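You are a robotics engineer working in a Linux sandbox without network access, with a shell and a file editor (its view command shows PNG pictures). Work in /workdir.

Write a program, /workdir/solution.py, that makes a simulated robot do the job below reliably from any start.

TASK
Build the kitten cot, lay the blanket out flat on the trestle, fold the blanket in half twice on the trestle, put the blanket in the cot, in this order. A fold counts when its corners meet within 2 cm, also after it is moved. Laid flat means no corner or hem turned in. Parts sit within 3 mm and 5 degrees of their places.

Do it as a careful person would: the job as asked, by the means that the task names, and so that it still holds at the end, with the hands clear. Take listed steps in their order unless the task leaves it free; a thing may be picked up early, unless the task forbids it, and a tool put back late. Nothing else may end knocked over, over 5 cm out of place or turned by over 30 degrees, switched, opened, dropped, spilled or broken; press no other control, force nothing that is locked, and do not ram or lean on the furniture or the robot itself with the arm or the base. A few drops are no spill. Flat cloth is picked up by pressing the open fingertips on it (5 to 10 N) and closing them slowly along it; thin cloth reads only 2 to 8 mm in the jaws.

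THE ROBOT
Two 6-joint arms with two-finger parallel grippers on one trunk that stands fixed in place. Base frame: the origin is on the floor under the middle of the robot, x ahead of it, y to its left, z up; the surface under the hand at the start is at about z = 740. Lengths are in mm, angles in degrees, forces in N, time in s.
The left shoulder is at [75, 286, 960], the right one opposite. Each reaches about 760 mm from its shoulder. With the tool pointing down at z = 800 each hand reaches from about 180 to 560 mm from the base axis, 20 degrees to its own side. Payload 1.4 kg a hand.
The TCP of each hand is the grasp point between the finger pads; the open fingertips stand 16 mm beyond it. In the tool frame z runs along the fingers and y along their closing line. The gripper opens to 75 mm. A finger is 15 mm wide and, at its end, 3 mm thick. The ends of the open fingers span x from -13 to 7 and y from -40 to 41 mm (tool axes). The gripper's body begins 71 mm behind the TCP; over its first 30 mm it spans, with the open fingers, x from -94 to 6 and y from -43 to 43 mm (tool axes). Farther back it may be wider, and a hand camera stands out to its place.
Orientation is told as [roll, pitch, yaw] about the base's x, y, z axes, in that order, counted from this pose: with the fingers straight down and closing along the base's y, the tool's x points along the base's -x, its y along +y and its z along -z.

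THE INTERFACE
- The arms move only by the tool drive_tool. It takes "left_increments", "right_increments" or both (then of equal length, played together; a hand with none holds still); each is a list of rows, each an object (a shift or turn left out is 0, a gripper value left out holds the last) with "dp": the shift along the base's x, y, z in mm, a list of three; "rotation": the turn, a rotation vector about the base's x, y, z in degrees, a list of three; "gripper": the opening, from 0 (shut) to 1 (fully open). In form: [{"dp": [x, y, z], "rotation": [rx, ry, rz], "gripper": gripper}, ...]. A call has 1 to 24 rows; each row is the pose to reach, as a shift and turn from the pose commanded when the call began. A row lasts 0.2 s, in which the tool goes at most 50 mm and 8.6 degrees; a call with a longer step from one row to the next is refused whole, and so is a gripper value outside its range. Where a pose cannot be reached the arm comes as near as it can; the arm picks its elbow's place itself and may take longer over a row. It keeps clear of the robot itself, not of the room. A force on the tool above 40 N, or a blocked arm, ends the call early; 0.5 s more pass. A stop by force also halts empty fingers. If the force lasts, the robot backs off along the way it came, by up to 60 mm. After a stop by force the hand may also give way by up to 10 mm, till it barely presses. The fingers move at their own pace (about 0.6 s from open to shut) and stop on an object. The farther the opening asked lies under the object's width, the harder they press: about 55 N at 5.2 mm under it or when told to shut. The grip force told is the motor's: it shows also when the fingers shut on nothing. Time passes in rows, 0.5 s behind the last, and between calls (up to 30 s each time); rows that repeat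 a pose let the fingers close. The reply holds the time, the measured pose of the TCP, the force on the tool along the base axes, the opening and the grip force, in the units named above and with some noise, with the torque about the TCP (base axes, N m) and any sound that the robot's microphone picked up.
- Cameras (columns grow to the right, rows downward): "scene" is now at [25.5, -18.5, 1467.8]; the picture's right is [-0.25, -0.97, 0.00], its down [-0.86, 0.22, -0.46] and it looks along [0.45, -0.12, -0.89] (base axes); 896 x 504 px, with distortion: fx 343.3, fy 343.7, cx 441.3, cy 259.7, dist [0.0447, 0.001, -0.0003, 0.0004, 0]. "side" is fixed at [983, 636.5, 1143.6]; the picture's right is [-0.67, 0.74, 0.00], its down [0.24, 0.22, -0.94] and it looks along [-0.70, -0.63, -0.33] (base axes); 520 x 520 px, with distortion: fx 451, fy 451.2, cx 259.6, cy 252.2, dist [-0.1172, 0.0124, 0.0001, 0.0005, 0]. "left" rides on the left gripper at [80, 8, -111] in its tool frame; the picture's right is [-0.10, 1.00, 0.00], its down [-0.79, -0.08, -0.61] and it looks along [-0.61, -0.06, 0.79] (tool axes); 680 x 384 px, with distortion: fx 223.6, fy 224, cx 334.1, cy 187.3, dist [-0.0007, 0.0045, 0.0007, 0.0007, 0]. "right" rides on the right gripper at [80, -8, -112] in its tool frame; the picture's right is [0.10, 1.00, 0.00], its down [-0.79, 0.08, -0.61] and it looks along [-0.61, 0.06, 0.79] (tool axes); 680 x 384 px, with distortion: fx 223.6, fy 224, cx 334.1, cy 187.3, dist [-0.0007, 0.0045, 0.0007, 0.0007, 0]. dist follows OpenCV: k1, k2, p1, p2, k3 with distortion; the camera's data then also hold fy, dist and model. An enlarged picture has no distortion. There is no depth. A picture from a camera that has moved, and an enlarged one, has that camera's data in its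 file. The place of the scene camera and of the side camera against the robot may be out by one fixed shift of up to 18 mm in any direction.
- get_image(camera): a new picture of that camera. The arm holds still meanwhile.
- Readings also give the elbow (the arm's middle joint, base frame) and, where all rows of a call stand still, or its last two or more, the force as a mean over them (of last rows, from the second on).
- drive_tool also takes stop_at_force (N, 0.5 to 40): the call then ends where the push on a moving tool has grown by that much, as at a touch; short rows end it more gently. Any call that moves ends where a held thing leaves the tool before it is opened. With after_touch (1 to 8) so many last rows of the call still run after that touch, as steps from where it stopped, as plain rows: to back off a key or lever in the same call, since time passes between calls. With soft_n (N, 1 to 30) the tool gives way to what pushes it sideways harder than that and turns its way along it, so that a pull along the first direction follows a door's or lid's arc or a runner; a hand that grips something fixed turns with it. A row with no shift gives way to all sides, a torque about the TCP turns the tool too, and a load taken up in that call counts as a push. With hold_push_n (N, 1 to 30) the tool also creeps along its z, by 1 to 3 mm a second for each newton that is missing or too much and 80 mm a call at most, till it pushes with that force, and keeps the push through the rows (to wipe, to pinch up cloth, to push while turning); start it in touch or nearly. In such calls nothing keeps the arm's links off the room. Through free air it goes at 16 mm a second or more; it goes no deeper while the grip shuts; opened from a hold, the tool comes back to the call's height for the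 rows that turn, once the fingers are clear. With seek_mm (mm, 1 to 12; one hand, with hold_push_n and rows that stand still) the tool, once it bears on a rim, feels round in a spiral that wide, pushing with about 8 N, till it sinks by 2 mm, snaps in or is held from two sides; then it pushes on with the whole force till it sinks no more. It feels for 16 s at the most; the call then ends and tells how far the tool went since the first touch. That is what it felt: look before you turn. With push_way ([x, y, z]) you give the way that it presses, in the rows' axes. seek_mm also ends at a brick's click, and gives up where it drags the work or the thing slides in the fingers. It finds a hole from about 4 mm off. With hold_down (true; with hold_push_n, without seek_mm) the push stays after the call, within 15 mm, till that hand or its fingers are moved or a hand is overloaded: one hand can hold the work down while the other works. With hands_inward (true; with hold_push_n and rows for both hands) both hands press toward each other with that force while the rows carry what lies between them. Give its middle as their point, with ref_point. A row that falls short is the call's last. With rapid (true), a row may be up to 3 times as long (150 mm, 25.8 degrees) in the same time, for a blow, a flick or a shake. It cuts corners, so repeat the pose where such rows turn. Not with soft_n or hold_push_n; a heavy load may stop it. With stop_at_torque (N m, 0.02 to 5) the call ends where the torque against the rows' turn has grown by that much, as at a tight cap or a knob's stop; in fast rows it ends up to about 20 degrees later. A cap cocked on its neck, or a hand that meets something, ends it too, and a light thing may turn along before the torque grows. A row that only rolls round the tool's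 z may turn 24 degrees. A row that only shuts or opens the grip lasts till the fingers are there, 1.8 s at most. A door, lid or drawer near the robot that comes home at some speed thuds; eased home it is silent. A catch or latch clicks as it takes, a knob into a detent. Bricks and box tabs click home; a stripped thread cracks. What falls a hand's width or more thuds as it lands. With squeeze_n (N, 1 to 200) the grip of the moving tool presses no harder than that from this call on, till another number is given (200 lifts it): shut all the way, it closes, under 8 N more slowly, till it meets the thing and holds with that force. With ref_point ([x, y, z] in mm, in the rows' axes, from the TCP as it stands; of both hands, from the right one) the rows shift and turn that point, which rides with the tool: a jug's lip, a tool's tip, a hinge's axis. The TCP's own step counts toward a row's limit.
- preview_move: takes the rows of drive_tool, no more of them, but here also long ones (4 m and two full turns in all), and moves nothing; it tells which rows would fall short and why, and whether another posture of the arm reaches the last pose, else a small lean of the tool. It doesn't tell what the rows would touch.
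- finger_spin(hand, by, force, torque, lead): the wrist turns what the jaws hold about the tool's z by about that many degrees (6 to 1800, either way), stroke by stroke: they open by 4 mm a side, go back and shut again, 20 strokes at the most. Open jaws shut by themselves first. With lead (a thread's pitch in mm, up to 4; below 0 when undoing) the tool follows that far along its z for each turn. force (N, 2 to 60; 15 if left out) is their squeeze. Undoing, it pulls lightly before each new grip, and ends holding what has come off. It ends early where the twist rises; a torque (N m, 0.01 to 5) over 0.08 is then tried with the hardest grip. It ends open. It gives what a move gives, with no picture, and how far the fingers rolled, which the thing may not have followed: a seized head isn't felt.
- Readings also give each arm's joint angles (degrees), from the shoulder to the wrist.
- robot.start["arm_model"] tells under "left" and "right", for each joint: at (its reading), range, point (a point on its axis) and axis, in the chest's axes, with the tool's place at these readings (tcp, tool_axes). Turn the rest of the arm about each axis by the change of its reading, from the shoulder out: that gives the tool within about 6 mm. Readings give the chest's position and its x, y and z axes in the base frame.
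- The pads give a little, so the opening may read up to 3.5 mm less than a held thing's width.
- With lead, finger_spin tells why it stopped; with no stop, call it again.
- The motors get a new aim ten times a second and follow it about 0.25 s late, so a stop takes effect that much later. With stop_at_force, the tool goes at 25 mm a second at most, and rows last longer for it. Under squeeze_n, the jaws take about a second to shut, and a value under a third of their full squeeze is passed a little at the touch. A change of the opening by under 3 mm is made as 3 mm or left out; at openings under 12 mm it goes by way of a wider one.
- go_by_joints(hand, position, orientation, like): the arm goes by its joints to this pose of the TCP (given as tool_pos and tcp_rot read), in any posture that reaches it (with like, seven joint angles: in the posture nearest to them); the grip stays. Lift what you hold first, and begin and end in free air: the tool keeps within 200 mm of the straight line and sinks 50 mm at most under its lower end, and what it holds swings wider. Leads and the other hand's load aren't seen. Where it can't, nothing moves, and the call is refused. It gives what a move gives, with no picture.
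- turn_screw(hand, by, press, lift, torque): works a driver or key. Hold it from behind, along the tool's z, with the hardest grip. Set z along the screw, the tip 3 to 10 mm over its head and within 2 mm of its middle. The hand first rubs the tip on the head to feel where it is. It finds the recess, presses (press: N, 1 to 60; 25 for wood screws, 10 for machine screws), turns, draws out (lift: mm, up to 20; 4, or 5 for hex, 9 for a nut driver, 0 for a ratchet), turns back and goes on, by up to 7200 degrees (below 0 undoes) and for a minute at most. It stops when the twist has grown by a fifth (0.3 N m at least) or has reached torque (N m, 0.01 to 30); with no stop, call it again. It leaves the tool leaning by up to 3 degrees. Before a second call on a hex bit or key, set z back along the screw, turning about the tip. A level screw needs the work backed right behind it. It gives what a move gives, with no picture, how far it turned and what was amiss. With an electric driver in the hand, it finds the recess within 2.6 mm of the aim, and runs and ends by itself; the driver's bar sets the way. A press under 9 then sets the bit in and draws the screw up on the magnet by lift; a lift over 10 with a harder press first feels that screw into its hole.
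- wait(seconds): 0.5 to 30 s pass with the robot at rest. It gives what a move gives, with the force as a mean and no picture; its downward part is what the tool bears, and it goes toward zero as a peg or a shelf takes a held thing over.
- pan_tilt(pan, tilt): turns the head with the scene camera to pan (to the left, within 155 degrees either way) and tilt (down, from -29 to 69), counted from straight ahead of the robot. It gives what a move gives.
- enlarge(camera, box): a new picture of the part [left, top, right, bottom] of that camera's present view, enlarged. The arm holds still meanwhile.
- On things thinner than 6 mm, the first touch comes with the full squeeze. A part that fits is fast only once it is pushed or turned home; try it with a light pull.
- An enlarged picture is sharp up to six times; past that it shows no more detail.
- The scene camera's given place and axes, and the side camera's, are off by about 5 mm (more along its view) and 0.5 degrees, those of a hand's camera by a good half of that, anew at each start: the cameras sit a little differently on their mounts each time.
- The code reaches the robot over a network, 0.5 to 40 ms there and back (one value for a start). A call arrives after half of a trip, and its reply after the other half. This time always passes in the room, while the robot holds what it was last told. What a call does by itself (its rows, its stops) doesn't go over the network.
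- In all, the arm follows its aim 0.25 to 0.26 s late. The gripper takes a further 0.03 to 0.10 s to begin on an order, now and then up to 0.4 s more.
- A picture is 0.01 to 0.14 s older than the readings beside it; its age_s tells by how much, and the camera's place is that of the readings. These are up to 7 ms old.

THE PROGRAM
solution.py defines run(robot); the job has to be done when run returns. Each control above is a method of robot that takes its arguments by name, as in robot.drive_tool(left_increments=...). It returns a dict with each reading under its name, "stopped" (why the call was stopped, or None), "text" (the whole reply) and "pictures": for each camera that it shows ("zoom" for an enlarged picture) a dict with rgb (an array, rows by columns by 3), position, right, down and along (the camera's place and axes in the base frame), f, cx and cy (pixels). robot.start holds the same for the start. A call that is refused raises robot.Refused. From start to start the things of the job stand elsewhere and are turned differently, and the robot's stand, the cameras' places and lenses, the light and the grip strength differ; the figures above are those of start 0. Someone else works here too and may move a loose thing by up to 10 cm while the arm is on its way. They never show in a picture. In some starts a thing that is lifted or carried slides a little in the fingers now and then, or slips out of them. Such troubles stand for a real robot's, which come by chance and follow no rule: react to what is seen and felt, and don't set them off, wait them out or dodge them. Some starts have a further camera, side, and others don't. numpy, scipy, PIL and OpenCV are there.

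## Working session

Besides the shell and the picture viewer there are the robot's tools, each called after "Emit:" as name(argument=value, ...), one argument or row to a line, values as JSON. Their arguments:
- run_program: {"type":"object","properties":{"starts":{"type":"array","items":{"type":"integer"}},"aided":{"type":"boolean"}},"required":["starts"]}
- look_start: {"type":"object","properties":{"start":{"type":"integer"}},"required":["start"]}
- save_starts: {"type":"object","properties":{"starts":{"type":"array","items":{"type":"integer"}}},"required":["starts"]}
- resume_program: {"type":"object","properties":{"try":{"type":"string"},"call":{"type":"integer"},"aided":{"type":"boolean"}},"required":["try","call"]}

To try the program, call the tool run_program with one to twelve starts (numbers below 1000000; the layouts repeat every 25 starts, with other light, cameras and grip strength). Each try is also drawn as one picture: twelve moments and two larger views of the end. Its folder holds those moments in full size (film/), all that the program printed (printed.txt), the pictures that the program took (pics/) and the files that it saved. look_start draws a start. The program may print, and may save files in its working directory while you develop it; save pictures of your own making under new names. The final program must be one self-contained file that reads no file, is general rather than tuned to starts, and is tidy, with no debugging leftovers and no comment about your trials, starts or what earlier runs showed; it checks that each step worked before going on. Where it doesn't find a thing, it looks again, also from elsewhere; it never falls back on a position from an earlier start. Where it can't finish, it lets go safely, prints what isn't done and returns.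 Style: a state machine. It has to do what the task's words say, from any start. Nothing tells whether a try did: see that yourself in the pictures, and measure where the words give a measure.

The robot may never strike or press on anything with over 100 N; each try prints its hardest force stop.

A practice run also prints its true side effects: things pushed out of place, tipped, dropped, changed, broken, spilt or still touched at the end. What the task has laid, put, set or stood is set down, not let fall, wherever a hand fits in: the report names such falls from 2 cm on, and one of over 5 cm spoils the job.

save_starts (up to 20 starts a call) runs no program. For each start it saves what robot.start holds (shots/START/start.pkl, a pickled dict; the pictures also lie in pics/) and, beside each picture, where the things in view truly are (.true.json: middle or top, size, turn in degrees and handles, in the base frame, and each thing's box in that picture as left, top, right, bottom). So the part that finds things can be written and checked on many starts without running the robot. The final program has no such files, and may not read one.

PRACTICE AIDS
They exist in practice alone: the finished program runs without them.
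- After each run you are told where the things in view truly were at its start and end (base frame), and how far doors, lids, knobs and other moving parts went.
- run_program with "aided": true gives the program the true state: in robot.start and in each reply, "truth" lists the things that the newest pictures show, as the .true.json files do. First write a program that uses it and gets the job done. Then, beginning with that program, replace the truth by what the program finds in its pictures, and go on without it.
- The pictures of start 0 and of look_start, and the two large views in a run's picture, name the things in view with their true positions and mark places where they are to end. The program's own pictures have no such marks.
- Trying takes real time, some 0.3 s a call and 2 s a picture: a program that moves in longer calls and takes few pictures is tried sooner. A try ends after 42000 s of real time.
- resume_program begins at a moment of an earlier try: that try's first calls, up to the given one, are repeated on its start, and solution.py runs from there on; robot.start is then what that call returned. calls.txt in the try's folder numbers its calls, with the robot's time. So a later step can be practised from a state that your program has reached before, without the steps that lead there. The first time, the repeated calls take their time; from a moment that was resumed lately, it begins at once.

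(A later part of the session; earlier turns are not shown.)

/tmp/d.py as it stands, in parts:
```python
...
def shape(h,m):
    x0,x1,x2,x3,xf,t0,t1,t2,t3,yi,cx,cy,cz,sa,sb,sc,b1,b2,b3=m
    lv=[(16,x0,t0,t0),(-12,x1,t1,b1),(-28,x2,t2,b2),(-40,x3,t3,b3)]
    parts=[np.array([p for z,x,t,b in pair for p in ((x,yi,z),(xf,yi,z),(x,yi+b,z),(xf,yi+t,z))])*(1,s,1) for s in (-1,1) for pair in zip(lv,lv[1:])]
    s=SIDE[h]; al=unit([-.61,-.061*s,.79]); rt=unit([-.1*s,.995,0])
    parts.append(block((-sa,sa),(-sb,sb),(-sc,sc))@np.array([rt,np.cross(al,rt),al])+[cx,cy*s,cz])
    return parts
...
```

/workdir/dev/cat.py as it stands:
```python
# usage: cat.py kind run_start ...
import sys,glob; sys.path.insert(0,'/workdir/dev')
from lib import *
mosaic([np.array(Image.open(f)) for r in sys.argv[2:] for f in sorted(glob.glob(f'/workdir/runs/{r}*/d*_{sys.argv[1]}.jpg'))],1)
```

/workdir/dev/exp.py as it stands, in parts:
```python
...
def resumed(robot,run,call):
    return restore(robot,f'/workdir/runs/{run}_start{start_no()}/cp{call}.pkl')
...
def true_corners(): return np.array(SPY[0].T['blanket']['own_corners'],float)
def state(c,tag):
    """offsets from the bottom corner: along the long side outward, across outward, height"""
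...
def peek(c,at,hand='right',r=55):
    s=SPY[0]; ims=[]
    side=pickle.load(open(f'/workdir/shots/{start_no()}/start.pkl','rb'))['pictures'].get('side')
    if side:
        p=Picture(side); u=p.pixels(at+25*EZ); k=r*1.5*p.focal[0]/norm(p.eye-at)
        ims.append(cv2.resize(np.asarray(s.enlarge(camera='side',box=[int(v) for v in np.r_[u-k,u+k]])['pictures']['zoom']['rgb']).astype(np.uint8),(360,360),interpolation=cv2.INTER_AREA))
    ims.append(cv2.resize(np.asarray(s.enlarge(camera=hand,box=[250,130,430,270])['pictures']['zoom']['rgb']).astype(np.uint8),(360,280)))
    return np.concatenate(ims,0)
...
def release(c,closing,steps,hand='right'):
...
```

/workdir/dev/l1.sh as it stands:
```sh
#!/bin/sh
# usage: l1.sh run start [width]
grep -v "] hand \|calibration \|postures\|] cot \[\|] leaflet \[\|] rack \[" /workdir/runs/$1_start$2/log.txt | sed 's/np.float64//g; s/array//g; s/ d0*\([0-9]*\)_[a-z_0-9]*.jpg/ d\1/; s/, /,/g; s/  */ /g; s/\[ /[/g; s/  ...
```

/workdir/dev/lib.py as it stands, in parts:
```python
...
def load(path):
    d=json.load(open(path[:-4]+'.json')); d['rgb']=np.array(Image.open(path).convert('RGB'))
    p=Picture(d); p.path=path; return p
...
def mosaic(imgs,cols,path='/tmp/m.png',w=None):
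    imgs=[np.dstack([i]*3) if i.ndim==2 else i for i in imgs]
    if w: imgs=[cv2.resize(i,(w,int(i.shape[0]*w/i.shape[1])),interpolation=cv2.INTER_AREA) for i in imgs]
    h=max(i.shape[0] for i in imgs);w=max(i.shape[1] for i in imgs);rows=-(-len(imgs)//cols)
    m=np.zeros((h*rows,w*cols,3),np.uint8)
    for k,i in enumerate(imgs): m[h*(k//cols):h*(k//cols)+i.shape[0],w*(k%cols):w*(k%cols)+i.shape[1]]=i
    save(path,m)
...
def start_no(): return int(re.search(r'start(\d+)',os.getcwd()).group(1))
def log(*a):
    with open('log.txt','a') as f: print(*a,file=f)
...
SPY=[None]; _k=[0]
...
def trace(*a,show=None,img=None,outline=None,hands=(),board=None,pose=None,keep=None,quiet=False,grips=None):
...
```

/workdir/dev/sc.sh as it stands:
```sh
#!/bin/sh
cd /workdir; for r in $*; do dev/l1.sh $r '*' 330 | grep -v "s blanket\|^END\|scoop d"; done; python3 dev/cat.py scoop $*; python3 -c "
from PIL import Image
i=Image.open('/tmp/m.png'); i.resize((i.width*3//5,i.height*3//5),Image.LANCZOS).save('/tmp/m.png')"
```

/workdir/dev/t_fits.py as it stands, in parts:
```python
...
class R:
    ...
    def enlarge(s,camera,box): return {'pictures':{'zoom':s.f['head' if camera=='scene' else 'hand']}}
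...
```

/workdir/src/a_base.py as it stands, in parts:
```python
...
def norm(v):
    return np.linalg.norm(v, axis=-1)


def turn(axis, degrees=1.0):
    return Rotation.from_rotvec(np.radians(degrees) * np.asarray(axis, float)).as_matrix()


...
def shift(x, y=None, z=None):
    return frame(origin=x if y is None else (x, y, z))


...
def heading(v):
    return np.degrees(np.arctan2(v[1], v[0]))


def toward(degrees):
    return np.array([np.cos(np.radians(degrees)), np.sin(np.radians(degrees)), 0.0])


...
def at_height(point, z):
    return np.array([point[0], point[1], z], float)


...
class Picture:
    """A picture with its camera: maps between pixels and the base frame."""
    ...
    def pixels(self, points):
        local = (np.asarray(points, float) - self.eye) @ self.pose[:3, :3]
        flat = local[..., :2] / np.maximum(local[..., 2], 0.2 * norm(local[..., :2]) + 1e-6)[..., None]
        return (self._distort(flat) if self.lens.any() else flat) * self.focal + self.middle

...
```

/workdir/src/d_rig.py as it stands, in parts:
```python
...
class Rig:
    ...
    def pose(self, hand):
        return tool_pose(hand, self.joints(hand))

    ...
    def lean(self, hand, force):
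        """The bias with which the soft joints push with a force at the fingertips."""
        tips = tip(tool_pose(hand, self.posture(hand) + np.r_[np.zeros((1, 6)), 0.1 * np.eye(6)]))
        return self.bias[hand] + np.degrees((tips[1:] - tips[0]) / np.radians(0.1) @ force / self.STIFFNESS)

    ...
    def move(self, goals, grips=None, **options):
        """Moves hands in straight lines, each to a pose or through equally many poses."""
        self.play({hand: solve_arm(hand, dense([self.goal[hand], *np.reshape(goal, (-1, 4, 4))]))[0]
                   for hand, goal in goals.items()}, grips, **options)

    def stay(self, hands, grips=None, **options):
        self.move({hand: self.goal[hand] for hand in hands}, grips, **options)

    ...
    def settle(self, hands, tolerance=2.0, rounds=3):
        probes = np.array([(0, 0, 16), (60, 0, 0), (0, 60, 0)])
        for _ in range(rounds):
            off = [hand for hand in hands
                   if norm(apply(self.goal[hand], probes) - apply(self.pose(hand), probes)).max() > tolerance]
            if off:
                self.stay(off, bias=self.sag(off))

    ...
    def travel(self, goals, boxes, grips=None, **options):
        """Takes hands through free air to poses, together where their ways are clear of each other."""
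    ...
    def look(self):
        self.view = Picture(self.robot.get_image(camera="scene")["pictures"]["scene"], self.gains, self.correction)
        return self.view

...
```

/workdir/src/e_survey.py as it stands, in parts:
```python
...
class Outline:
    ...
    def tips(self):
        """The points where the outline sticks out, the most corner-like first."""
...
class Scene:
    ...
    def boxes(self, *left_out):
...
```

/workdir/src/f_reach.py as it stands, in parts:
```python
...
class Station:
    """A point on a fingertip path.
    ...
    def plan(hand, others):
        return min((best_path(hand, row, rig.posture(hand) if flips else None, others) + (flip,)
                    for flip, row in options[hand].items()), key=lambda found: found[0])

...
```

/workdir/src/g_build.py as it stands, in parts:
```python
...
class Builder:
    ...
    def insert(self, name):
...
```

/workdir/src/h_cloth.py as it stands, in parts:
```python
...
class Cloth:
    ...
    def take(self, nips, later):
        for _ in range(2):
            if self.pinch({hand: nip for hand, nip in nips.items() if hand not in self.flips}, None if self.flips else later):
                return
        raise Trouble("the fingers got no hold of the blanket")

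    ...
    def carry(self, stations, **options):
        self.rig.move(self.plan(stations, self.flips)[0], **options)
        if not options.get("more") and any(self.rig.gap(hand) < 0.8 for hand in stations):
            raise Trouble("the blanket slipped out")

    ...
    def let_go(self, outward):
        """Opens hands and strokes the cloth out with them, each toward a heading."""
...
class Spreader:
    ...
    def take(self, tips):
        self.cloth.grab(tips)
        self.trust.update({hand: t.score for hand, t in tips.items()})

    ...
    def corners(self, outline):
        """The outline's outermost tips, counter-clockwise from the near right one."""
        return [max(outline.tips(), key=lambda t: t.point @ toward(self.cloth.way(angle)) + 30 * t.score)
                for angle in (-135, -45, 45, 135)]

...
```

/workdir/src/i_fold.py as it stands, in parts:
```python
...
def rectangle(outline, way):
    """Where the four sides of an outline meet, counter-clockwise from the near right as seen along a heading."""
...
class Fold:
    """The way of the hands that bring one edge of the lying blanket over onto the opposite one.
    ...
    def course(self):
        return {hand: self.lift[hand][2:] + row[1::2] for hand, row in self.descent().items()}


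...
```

View /tmp/m.png

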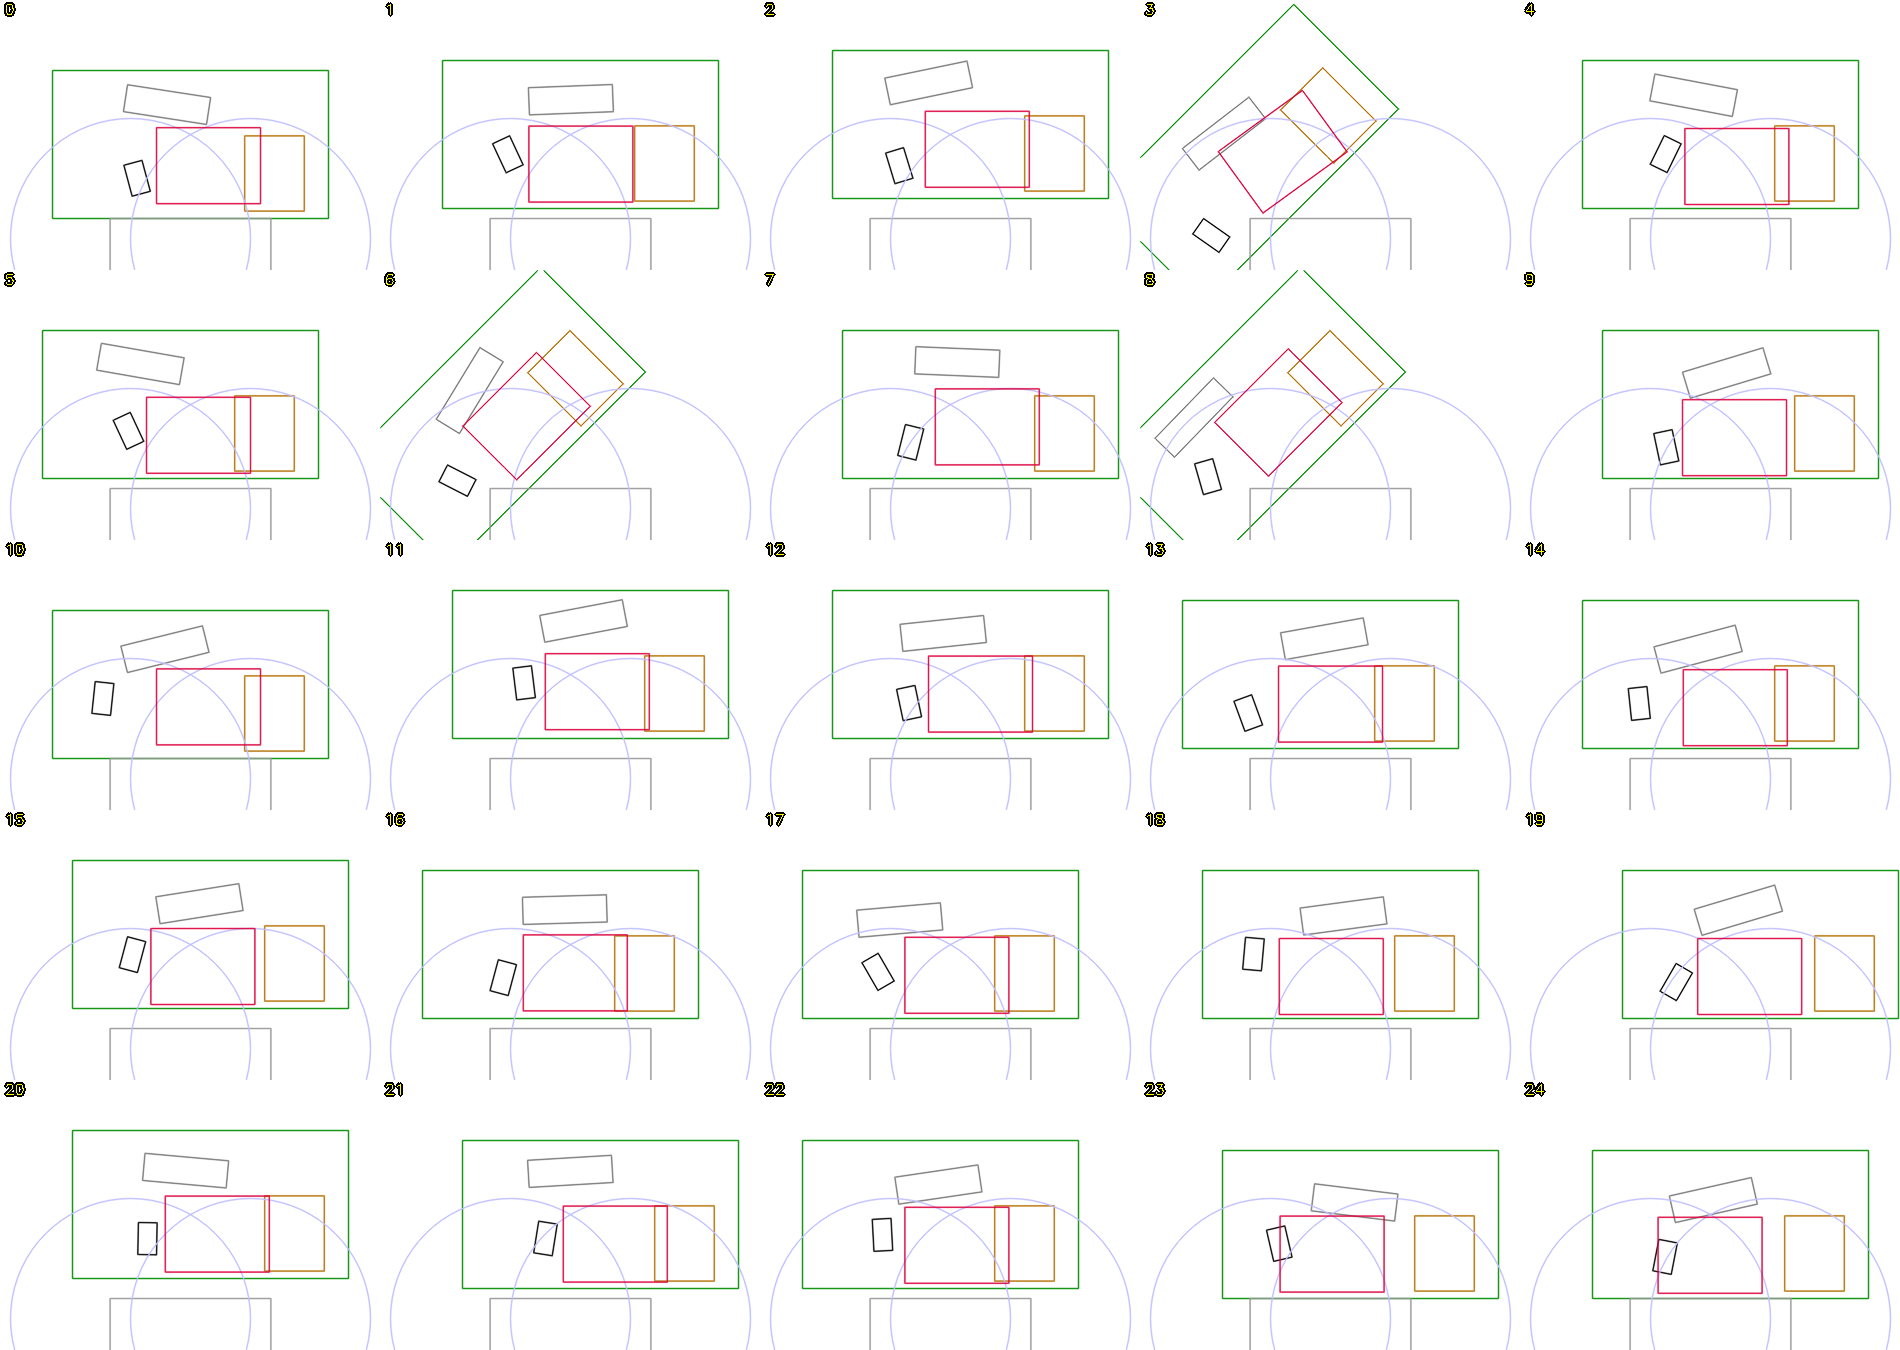

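```bash
cd /workdir && sh dev/l1.sh 025 1 260; python3 - <<'E'
import sys; sys.path.insert(0,'dev')
from lib import *
ims=[np.array(Image.open(f'runs/025_start1/{f}')) for f in ('d005_blanket.jpg','d006_zoom.jpg','d010_blanket.jpg','d011_zoom.jpg','d004_laid.jpg','d009_laid.jpg')]
print([i.shape for i in ims])
mosaic([cv2.resize(i,None,fx=min(900/i.shape[1],450/i.shape[0]),fy=min(900/i.shape[1],450/i.shape[0])) for i in ims],2)
E
```

```text
BEGIN Sun Jan 3 13:11:24 2027 g,sc,b,c,home=resumed(robot,'018',77); F=Folder(c); F.fold_once(state(c,'FLAT')); R=state(c,'1'); checkpoint(g,sc,b,c,home); F.fold_twice(R); R=state(c,'2'); checkpoint(g,sc,b,c,home); F.tuck_in(R); state(c,'COT')
1 0s blanket 1.02 TRUE [[625,150,743],[264,178,750],[220,-325,752],[607,-363,743]] 0.99 d1
FOLD0 [391 513 396 514] [4,11,39,14]
1 0s fold {'left': 1,'right': -1} {'left': ([518.7,170.6,740.]),'right': ([467.5,-340.7, 740.])} 
4 164s pressed [(([-1.9, 0.6, 0.7]),([0., 0.,-1.])),(([-0.2, 0.5, 1.6]),([0. ,-0.4,-0.9]))] 
7 173s pinched [44,16,8,0.5,0,12,5] [('l',2.9,([-8, 9,43])),('r',2.6,([-13, 0, 44]))] CORNER [[5,-11,9]] CORNER [[-8,-18,18]] d2
9 177s blanket 0.64 TRUE [[555,159,743],[273,157,915],[233,-325,922],[505,-352,743]] 0.76 d3
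9 177s moves {'left': ([37.3,-3.9, 0.]),'right': ([35.6,-1.5, 0.])} 
13 183s laid [(([535,138,756]),([-2,-2, 0]),([0. ,-0.4,-0.9])),(([485,-332, 753]),([-2, 3,-2]),([0. ,-0.6,-0.8]))] TRUE [[555,159,743],[534,128,769],[487,-347,778],[514,-353,743]] 0.51 d4
16 189s blanket 0.53 TRUE [[555,160,743],[563,139,756],[512,-363,748],[513,-350,743]] 0.52 d5
FOLD1 [196 532 200 524] A [20,10,16] B [13,0,8]
18 189s zoom d6
checkpoint 18
18 189s fold {'left': 1,'right': -1} {'left': ([531.7,-171. , 740.]),'right': ([337.3,-145.7, 740.])} 
21 206s pressed [(([-1.4, 0.1, 1.2]),([0.2,-0.3,-0.9])),(([-1.1, 0.4, 2.2]),([0.4, 0.3,-0.9]))] 
24 215s pinched [44,16,8,0.5,0,12,5] [('l',5.8,([4, 7,36])),('r',6.1,([-9, 8,38]))] CORNER [[5,0,3],[4,24,17]] CORNER [[101,99,1]] d7
28 221s blanket 0.36 TRUE [[533,128,971],[558,129,986],[518,-217,748],[518,-207,743]] 0.36 d8
28 221s moves {'left': ([-11.2,-38.5, 0.]),'right': ([-9.,-50., 0.])} 
33 229s laid [(([504,-180, 763]),([-3,-1,-2]),([0.3,-0.8,-0.6])),(([348,-182, 765]),([2,0,0]),([0. , 0.3,-1.]))] TRUE [[496,-186,765],[524,-180,775],[519,-227,749],[519,-217,743]] 0.26 d9
36 235s blanket 0.28 TRUE [[518,-208,760],[522,-230,753],[526,-221,748],[526,-211,743]] 0.27 d10
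FOLD2 [203 275 208 258] [10,0,8] [19,-4,13] [-3,-8,20] max 22
37 235s zoom d11
checkpoint 37
41 248s pressed [(([2.3,-2.1,12.7]),([-0.1, 0.4,-0.9]))] 
43 252s pinched [44,16,8,0.5,0,12,5] [('r',0.0,([9,-14, 36]))] CORNER [[-4,-4,0],[-3,5,-4],[3,-9,15],[-15,-6,-33]] d12
45 257s pressed [(([0.6,-1.2,12.6]),([-0.1, 0.4,-0.9]))] 
47 265s pinched [44,16,8,0.5,0,12,5] [('r',2.6,([10,-17, 37]))] CORNER [[-4,7,2],[-1,-8,12],[-21,-1,-29],[-11,-7,-34]] d13
53 279s hanging [582. -413.2 1087.8] TRUE [[468,-353,768],[579,-419,1089],[513,-354,742],[538,-268,743]] 0.22 d14
 # 54 drive_tool 282.9 ['stopped in row 12 (right hand): the held thing left the tool; the commanded pose is now the measured one']
55 283s stand left True ((0.2999999999998858),(0.0)) 
56 284s stand right True ((0.44721359549993256),(0.0)) 
EXC Stopped('stopped in row 12 (right hand): the held thing left the tool; the commanded pose is now the measured one') [('run',5),('<module>',1),('tuck_in',112),('carry',125),('move',153),('play',115),('_send',138)]
[(506, 896, 3), (506, 1792, 3), (506, 896, 3), (506, 896, 3), (506, 1150, 3), (506, 1150, 3)]
```

View /tmp/m.png

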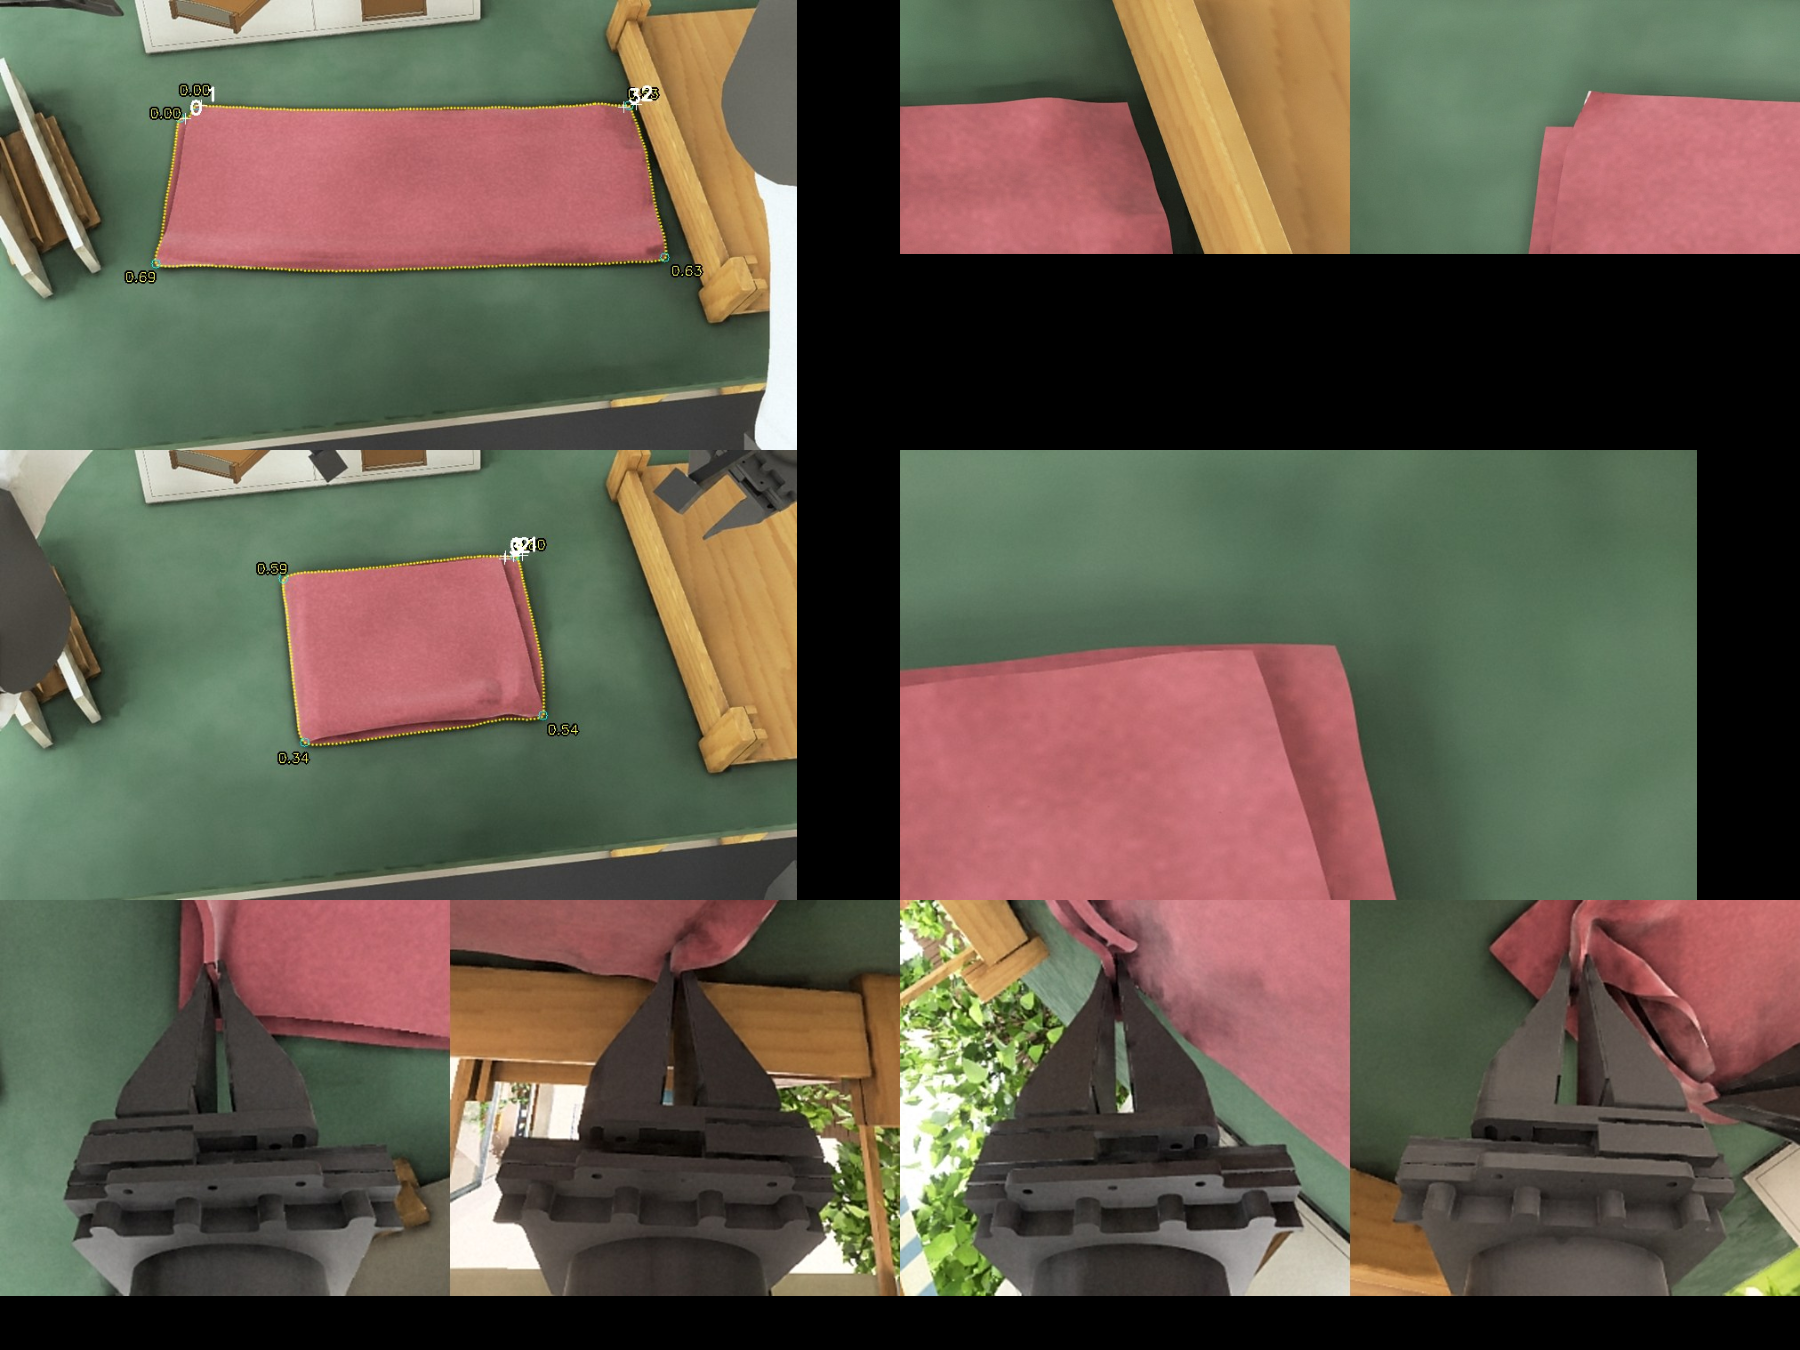

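```bash
cd /workdir && cat >> dev/exp.py <<'E'
def corners_now(c):
    SPY[0].enlarge(camera='scene',box=[300,120,700,400]); return true_corners()[c.ids]
def nudge(c,hand,point,move,level=11,press=3,closing=None,opening=0,see=False):
    """slides a pressed fingertip from point by move"""
    rig=c.rig; point=at_height(point,740+level); move=np.r_[move[:2],0.]; closing=c.way() if closing is None else closing
    st=[Station(point+50*EZ,closing,0,(0.2,0.2,0.2),FREE,opening,4),Station(point,closing,0,(0.2,0.7,0.7),FREE,opening,2,0,0)]
    paths,_=c.plan({hand:st}); down=paths[hand][1]; C0=corners_now(c)
    rig.travel({hand:shift(45*EZ)@down},c.scene.boxes('blanket'),{hand:opening},more=True)
    rig.move({hand:shift(16*EZ)@down}); rig.move({hand:down},bias=rig.sag([hand]),more=True); free={hand:rig.bias[hand]}
    rig.stay([hand],bias={hand:rig.lean(hand,-press*EZ)},rows=2)
    p0=tip(rig.pose(hand)); C1=corners_now(c); got=[]
    for k in range(4):
        left=at_height(p0+move-tip(rig.pose(hand)),0)
        if norm(left)<1.5: break
        rig.move({hand:shift(left)@rig.goal[hand]},rows=3); got.append((tip(rig.pose(hand))-p0).round().astype(int).tolist())
    C2=corners_now(c)
    if see: trace('scoop',img=peek(c,point,hand))
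    off=at_height(tip(rig.pose(hand))-tip(rig.goal[hand]),0)
    rig.move({hand:shift(0.7*off)@rig.goal[hand]},more=True)
    rig.move({hand:shift(45*EZ)@rig.goal[hand]},bias=free,pace=0.5); C3=corners_now(c)
    f=lambda D:D[:,:2].round().astype(int).tolist()
    log('nudge',move[:2],'press',press,'at',(p0-point).round(),'z',down[:3,2],'got',got,'\n   pressed',f(C1-C0),'slid',f(C2-C0),'after',f(C3-C0))
    return C3
E
cat > dev/e1.py <<'E'
g,sc,b,c,home=resumed(robot,'025',18)
C=corners_now(c); log(C)
# ids: 0 near right (top B), 1 far right (bottom B), 2 far left (bottom A), 3 near left (top A)
C=nudge(c,'left',C[3]+(-22,-22,0),(0,10),press=3,see=True)
C=nudge(c,'left',C[3]+(-22,-22,0),(-10,0),press=3)
C=nudge(c,'left',C[3]+(-22,-22,0),(0,-10),press=1.5)
C=nudge(c,'left',C[3]+(-22,-22,0),(10,0),press=6)
state(c,'1')
E
echo "exec(open('/workdir/dev/e1.py').read(),{**globals(),'robot':robot})" > dev/queue.txt
```

```text
(no output)
```

Emit:
resume_program(
  try="025_start1",
  call=95,
  aided=true,
)

```text
start 1: the program ran to its end; ended at 244 s after 51 calls; force stops 0; side effects: none; picture: runs/051_start1/film.png
truly, at the start (base frame, mm): headboard middle [470.0, 336.0, 820.0], turned 25.0 degrees; footboard middle [492.0, 290.0, 781.0], turned 25.0 degrees; blanket middle [458.0, -65.0, 763.0], its own corners [[430.0, 16.0, 743.0], [577.0, 16.0, 752.0], [407.0, -172.0, 749.0], [282.0, -104.0, 743.0]], 25% lying open; trestle top [580.0, -50.0, 740.0], turned -90.0 degrees; cot top [435.0, -470.0, 768.0], turned -90.0 degrees; board rack middle [481.0, 313.0, 753.0], turned 25.0 degrees; kitten cot middle [435.0, -470.0, 782.0], turned -90.0 degrees
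truly, at the end (base frame, mm): headboard middle [470.0, 336.0, 820.0], turned 25.0 degrees; footboard middle [492.0, 290.0, 781.0], turned 25.0 degrees; blanket middle [443.0, -91.0, 746.0], its own corners [[552.0, 161.0, 743.0], [561.0, 141.0, 756.0], [516.0, -358.0, 748.0], [516.0, -346.0, 743.0]], 51% lying open; trestle top [580.0, -50.0, 740.0], turned -90.0 degrees; cot top [441.0, -517.0, 768.0], turned -91.0 degrees; board rack middle [481.0, 313.0, 753.0], turned 25.0 degrees; cot leaflet middle [759.0, -4.0, 873.0], turned -89.0 degrees
```

```bash
cd /workdir && sh dev/sc.sh 051
```

```text
BEGIN Sun Jan 3 16:04:53 2027 exec(open('/workdir/dev/e1.py').read(),{**globals(),'robot':robot})
[[512. -363. 748.]
 [513. -350. 743.]
 [555. 160. 743.]
 [563. 139. 756.]]
nudge [0. 10.] press 3 at [-2. 0. -5.] z [0.2 -0. -1.] got [[1,3,0],[1,6,0],[1,9,0],[0,11,0]] 
 pressed [[0,0],[0,0],[-1,0],[-1,0]] slid [[2,3],[2,2],[-2,7],[-2,7]] after [[4,4],[3,4],[-5,8],[-4,9]]
nudge [-10. 0.] press 3 at [-0. 2. -3.] z [-0. -0.2 -1.] got [[-2,-1,0],[-9,-1,0]] 
 pressed [[0,0],[0,0],[-1,0],[-1,-1]] slid [[0,1],[0,0],[-8,1],[-9,1]] after [[0,1],[0,0],[-3,-1],[-4,-1]]
nudge [0. -10.] press 1.5 at [-2. 1. -3.] z [0. 0. -1.] got [[0,-7,-1],[0,-9,0]] 
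 pressed [[0,0],[0,0],[-1,0],[-1,0]] slid [[0,0],[0,0],[1,-10],[0,-10]] after [[0,0],[0,0],[1,-6],[1,-5]]
nudge [10. 0.] press 6 at [-3. 1. -6.] z [0.2 -0. -1.] got [[2,2,-1],[3,2,-1],[8,1,-1],[10,0,-1]] 
 pressed [[0,0],[0,0],[-2,0],[-2,-1]] slid [[0,0],[0,0],[6,-2],[6,-3]] after [[0,0],[0,0],[4,0],[5,-1]]
FOLD1 [194 529 203 522] A [19,11,16] B [12,1,8]
51 244s zoom d3
```

```bash
cd /workdir && cat >> dev/exp.py <<'E'
def side_view(at,w=170,h=80,size=(640,300)):
    s=SPY[0]; p=Picture(pickle.load(open(f'/workdir/shots/{start_no()}/start.pkl','rb'))['pictures']['side']); u=p.pixels(at); k=np.array([w,h])*p.focal[0]/norm(p.eye-at)
    return cv2.resize(np.asarray(s.enlarge(camera='side',box=[int(v) for v in np.r_[u-k,u+k]])['pictures']['zoom']['rgb']).astype(np.uint8),size,interpolation=cv2.INTER_AREA)
def offsets(c,tag,way=None):
    C=corners_now(c); A=turn(EZ,c.way(-90) if way is None else way); D=((C-C[1])@A)[[0,3,2]].round().astype(int)
    log(tag,'L1',C[1][:2],'L2,L3,L4',D.tolist(),'e',D[0,0]+D[1,0]-D[2,0],'max',int(max(norm((a-b)[:2]) for a in C for b in C))); return C
def fold2(c,profile=None,release='stroke',see=True,off=22):
    rig=c.rig; corners=rectangle(c.look(),c.way()); drag=np.clip(-170-corners[1,1],30,LONG/2-25)
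    fold=Fold(np.roll(corners,1,0),{'left':1,'right':-1},2,drag); ims=[]
    c.take(fold.nips,fold.course()); c.carry(fold.lift,pace=0.4); C=corners_now(c)
    move=at_height(C[1]-fold.ends['left'],0)
    for h in HANDS: fold.ends[h]=fold.ends[h]+move
    at=fold.ends['left']-150*toward(fold.way)+40*EZ
    profile=profile or ((207,181),(116,113),(39,55),(0,26))
    st={h:[Station(fold.ends[h]+off*toward(fold.way-135*side)-back*toward(fold.way)+up*EZ,fold.way+40*side*(1-back/258),-15*(back<80),(0.3,0.3,0.3),opening=20,margin=4,give=0) for back,up in profile] for h,side in fold.sides.items()}
    paths=c.plan(st,c.flips)[0]
    for k in range(len(profile)):
        rig.move({h:p[k] for h,p in paths.items()},pace=0.4,bias=rig.sag(HANDS,0.7) if k else None)
        if see: ims.append(side_view(at))
    rig.settle(HANDS,5,1); offsets(c,'held'); log('tip',tip(rig.pose('left')))
    if release=='stroke': c.let_go({h:fold.way+45*side for h,side in fold.sides.items()})
    else: release(c,fold)
    ims.append(side_view(at)); C=offsets(c,'released'); ims.append(side_view(C[1]-250*toward(fold.way)+15*EZ,60,28))
    return fold,ims
def shove(c,hand,point,move,level=3,closing=None):
    """pushes sideways with the shut fingers on the trestle"""
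    rig=c.rig; point=at_height(point,740+level); closing=heading(move) if closing is None else closing; move=np.r_[move[:2],0.]
    st=[Station(point+50*EZ,closing,0,(1,0.2,0.5),FREE,0,4),Station(point,closing,0,(1,0.7,2),FREE,0,2,0,0)]
    down=c.plan({hand:st})[0][hand][1]
    rig.travel({hand:shift(45*EZ)@down},c.scene.boxes('blanket'),{hand:0},more=True)
    rig.move({hand:shift(16*EZ)@down}); rig.move({hand:down},bias=rig.sag([hand])); rig.settle([hand],1.5,2)
    rig.move({hand:shift(move)@down},pace=0.2); rig.settle([hand],1.5,2); log('shoved',tip(rig.pose(hand))-point); offsets(c,'pushed'); im=side_view(point+move+10*EZ,60,28)
    rig.move({hand:[down,shift(45*EZ)@down]},pace=0.4); offsets(c,'after'); return [im,side_view(point+move+10*EZ,60,28)]
def sheet(ims,cols=3):
    ims=ims+[ims[0]*0]*(-len(ims)%cols); trace('scoop',img=np.concatenate([np.concatenate(ims[i:i+cols],1) for i in range(0,len(ims),cols)],0))
E
cat > dev/e1.py <<'E'
g,sc,b,c,home=resumed(robot,'025',18)
fold,ims=fold2(c); C=true_corners()[c.ids]; u=toward(fold.way); out=max(C@u)
ims+=shove(c,'right',C[1]+(out-C[1]@u+12)*u-(18,0,0),-34*u)
sheet(ims)
E
echo "exec(open('/workdir/dev/e1.py').read(),{**globals(),'robot':robot})" > dev/queue.txt
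```

```text
(no output)
```

Emit:
resume_program(
  try="025_start1",
  call=95,
  aided=true,
)

```text
start 1: the program ran to its end; ended at 249 s after 38 calls; force stops 0; side effects: none; picture: runs/052_start1/film.png
truly, at the start (base frame, mm): headboard middle [470.0, 336.0, 820.0], turned 25.0 degrees; footboard middle [492.0, 290.0, 781.0], turned 25.0 degrees; blanket middle [458.0, -65.0, 763.0], its own corners [[430.0, 16.0, 743.0], [577.0, 16.0, 752.0], [407.0, -172.0, 749.0], [282.0, -104.0, 743.0]], 25% lying open; trestle top [580.0, -50.0, 740.0], turned -90.0 degrees; cot top [435.0, -470.0, 768.0], turned -90.0 degrees; board rack middle [481.0, 313.0, 753.0], turned 25.0 degrees; kitten cot middle [435.0, -470.0, 782.0], turned -90.0 degrees
truly, at the end (base frame, mm): headboard middle [470.0, 336.0, 820.0], turned 25.0 degrees; footboard middle [492.0, 290.0, 781.0], turned 25.0 degrees; blanket middle [427.0, -101.0, 752.0], its own corners [[496.0, -228.0, 759.0], [507.0, -245.0, 743.0], [526.0, -221.0, 748.0], [526.0, -211.0, 743.0]], 27% lying open; trestle top [580.0, -50.0, 740.0], turned -90.0 degrees; cot top [441.0, -517.0, 768.0], turned -91.0 degrees; kitten cot middle [441.0, -517.0, 782.0], turned -91.0 degrees; cot leaflet middle [759.0, -4.0, 873.0], turned -89.0 degrees
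```

```bash
cd /workdir && sh dev/l1.sh 052 1 300; cp runs/052_start1/d*scoop.jpg /tmp/m.jpg
```

```text
BEGIN Sun Jan 3 16:20:06 2027 exec(open('/workdir/dev/e1.py').read(),{**globals(),'robot':robot})
1 0s blanket 0.53 TRUE [[555,160,743],[563,139,756],[512,-363,748],[513,-350,743]] 0.52 d1
4 203s pressed [(([-1.8,-0.8, 1.6]),([0.2,-0.3,-0.9])),(([-0.8, 0.6, 2.5]),([0.4, 0.3,-0.9]))] 
8 212s pinched [44,16,8,0.5,0,12,5] [('l',5.8,([5, 8,36])),('r',6.1,([-9, 9,40]))] CORNER [[5,0,3],[5,20,16]] CORNER [[103,100,0]] d2
held L1 [522. -216.] L2,L3,L4 [[10,0,5],[-21,-2,23],[-17,-31,26]] e 6 max 41
tip [500.4 -192.6 764.7]
released L1 [526. -211.] L2,L3,L4 [[10,1,5],[38,-20,0],[16,-30,15]] e 32 max 42
shoved [2.1 33.4 -2.7]
pushed L1 [526. -211.] L2,L3,L4 [[10,0,5],[20,-20,-1],[15,-30,20]] e 15 max 33
after L1 [526. -211.] L2,L3,L4 [[10,0,5],[34,-19,0],[17,-30,16]] e 27 max 38
38 249s scoop d3
END Sun Jan 3 16:24:30 2027
```

View /tmp/m.jpg

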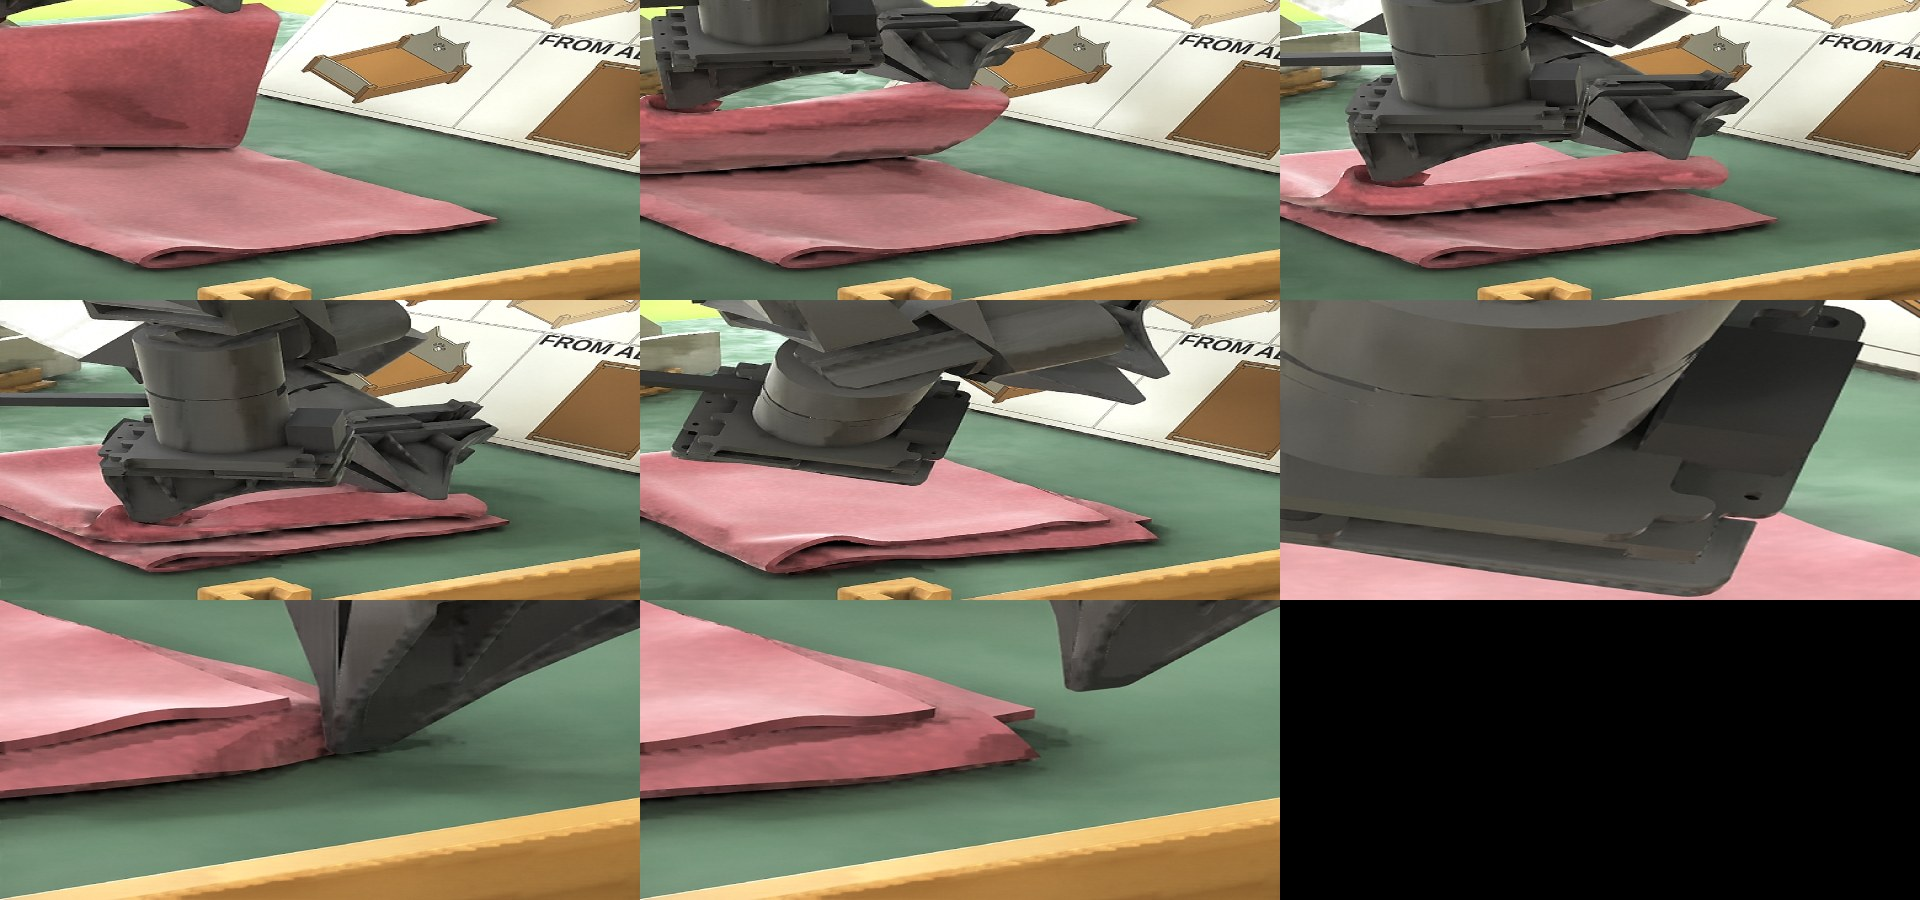

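```bash
cd /workdir && cat >> dev/exp.py <<'E'
def hand_view(h,size=(400,300)): return cv2.resize(np.asarray(SPY[0].enlarge(camera=h,box=[230,115,450,280])['pictures']['zoom']['rgb']).astype(np.uint8),size,interpolation=cv2.INTER_AREA)
def efold(c,corners,sides,layers,drag,aside=(25,25),depth=48,nod=0,off=35,low=None,tilt=-15,wide=60,lead=0,see=True,over=0,push=0):
    """edge pinch fold; aside: for side 1, side -1"""
    rig=c.rig; fold=Fold(corners,sides,layers,drag); way=fold.way; u=toward(way); v=toward(way+90); ims=[]; low=low or 6+6*layers
    A={h:aside[(1-s)//2] for h,s in sides.items()}; starts={h:corners[(3+3*s)//2] for h,s in sides.items()}
    nips={h:Nip(starts[h]-s*A[h]*v+depth*u,way,(depth+10)/np.cos(np.radians(nod)),nod=nod) for h,s in sides.items()}
    lat={h:(nips[h].point-corners[[0,3]].mean(0))@v for h in sides}
    for h,s in sides.items():
        for st in fold.lift[h]: st.point=st.point+(lat[h]+2*s-(st.point-corners[[0,3]].mean(0))@v)*v; st.care=(0.5,0.2,0.2)
    def descent(): return {h:[Station(fold.ends[h]+(over-off-share*fold.length/2)*u+(lead-s*(A[h]-2))*v+(low+0.42*share*fold.length)*EZ,way,tilt*(share<0.3),(1,0.3,0.5),opening=20,margin=4,give=0) for share in (0.8,0.45,0.15,0)] for h,s in sides.items()}
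    C0=corners_now(c); c.take(nips,{h:fold.lift[h][2:]+descent()[h][1::2] for h in sides}); shots=lambda: ims.extend([hand_view(h) for h in HANDS] if see else [])
    shots(); c.carry(fold.lift,pace=0.4); C=corners_now(c)
    k={h:int(np.argmin(norm((C-fold.ends[h])[:,:2])+3*C[:,2])) for h in sides}; moves={h:at_height(C[k[h]]-fold.ends[h],0) for h in sides}; m=min(moves.values(),key=norm)
    for h in sides: fold.ends[h]=fold.ends[h]+(moves[h] if norm(moves[h])<80 else m)
    paths=c.plan(descent(),c.flips)[0]
    rig.move({h:p[:-1] for h,p in paths.items()},pace=0.4); rig.move({h:p[-1] for h,p in paths.items()},pace=0.3,bias=rig.sag(HANDS,0.7)); rig.settle(HANDS,3,2)
    shots(); tips={h:tip(rig.pose(h)) for h in HANDS}; C1=corners_now(c)
    opened={h:shift(wide/2*u)@rig.goal[h] for h in HANDS}; c.flips={}
    if push: rig.stay(HANDS,bias={h:rig.lean(h,-push*EZ) for h in HANDS},rows=2)
    with contextlib.suppress(Stopped): rig.move(opened,{h:(rig.gap(h),wide) for h in HANDS},rows=6)
    shots(); rig.move({h:[shift(40*EZ)@opened[h],shift(110*EZ)@opened[h]] for h in HANDS},pace=0.4); C2=corners_now(c); shots()
    R=turn(EZ,way)
    for h,s in sides.items():
        near=np.flatnonzero(norm((C0-starts[h])[:,:2])<45)
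        log('LAND',h,'z',rig.goal[h][:3,2]@R,'tip-end',((tips[h]-fold.ends[h])@R).round(),'start',((C0[near]-nips[h].point)@R)[:,:2].round().tolist(),'held',((C1[near]-tips[h])@R).round().tolist(),'free',((C2[near]-tips[h])@R)[:,:2].round().tolist(),'lower moved',((C2[k[h]]-C[k[h]])@R)[:2].round())
    return ims
E
cat > dev/e1.py <<'E'
g,sc,b,c,home=resumed(robot,'025',18)
corners=rectangle(c.look(),c.way()); drag=np.clip(-170-corners[1,1],30,LONG/2-25)
ims=efold(c,np.roll(corners,1,0),{'left':1,'right':-1},2,drag,aside=(32,35),depth=58,nod=4,off=35)
offsets(c,'done'); sheet(ims,4); state(c,'2')
E
echo "exec(open('/workdir/dev/e1.py').read(),{**globals(),'robot':robot})" > dev/queue.txt
```

```text
(no output)
```

Emit:
resume_program(
  try="025_start1",
  call=95,
  aided=true,
)

```text
start 1: the program ran to its end; ended at 232 s after 31 calls; force stops 0; side effects: none; picture: runs/053_start1/film.png
truly, at the start (base frame, mm): headboard middle [470.0, 336.0, 820.0], turned 25.0 degrees; footboard middle [492.0, 290.0, 781.0], turned 25.0 degrees; blanket middle [458.0, -65.0, 763.0], its own corners [[430.0, 16.0, 743.0], [577.0, 16.0, 752.0], [407.0, -172.0, 749.0], [282.0, -104.0, 743.0]], 25% lying open; trestle top [580.0, -50.0, 740.0], turned -90.0 degrees; cot top [435.0, -470.0, 768.0], turned -90.0 degrees; board rack middle [481.0, 313.0, 753.0], turned 25.0 degrees; kitten cot middle [435.0, -470.0, 782.0], turned -90.0 degrees
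truly, at the end (base frame, mm): headboard middle [470.0, 336.0, 820.0], turned 25.0 degrees; footboard middle [492.0, 290.0, 781.0], turned 25.0 degrees; blanket middle [450.0, -94.0, 752.0], its own corners [[497.0, -204.0, 773.0], [521.0, -233.0, 762.0], [528.0, -236.0, 748.0], [529.0, -225.0, 743.0]], 27% lying open; trestle top [580.0, -50.0, 740.0], turned -90.0 degrees; cot top [441.0, -517.0, 768.0], turned -91.0 degrees; cot leaflet middle [759.0, -4.0, 873.0], turned -89.0 degrees; kitten cot middle [441.0, -517.0, 782.0], turned -91.0 degrees; board rack middle [481.0, 313.0, 753.0], turned 25.0 degrees
```

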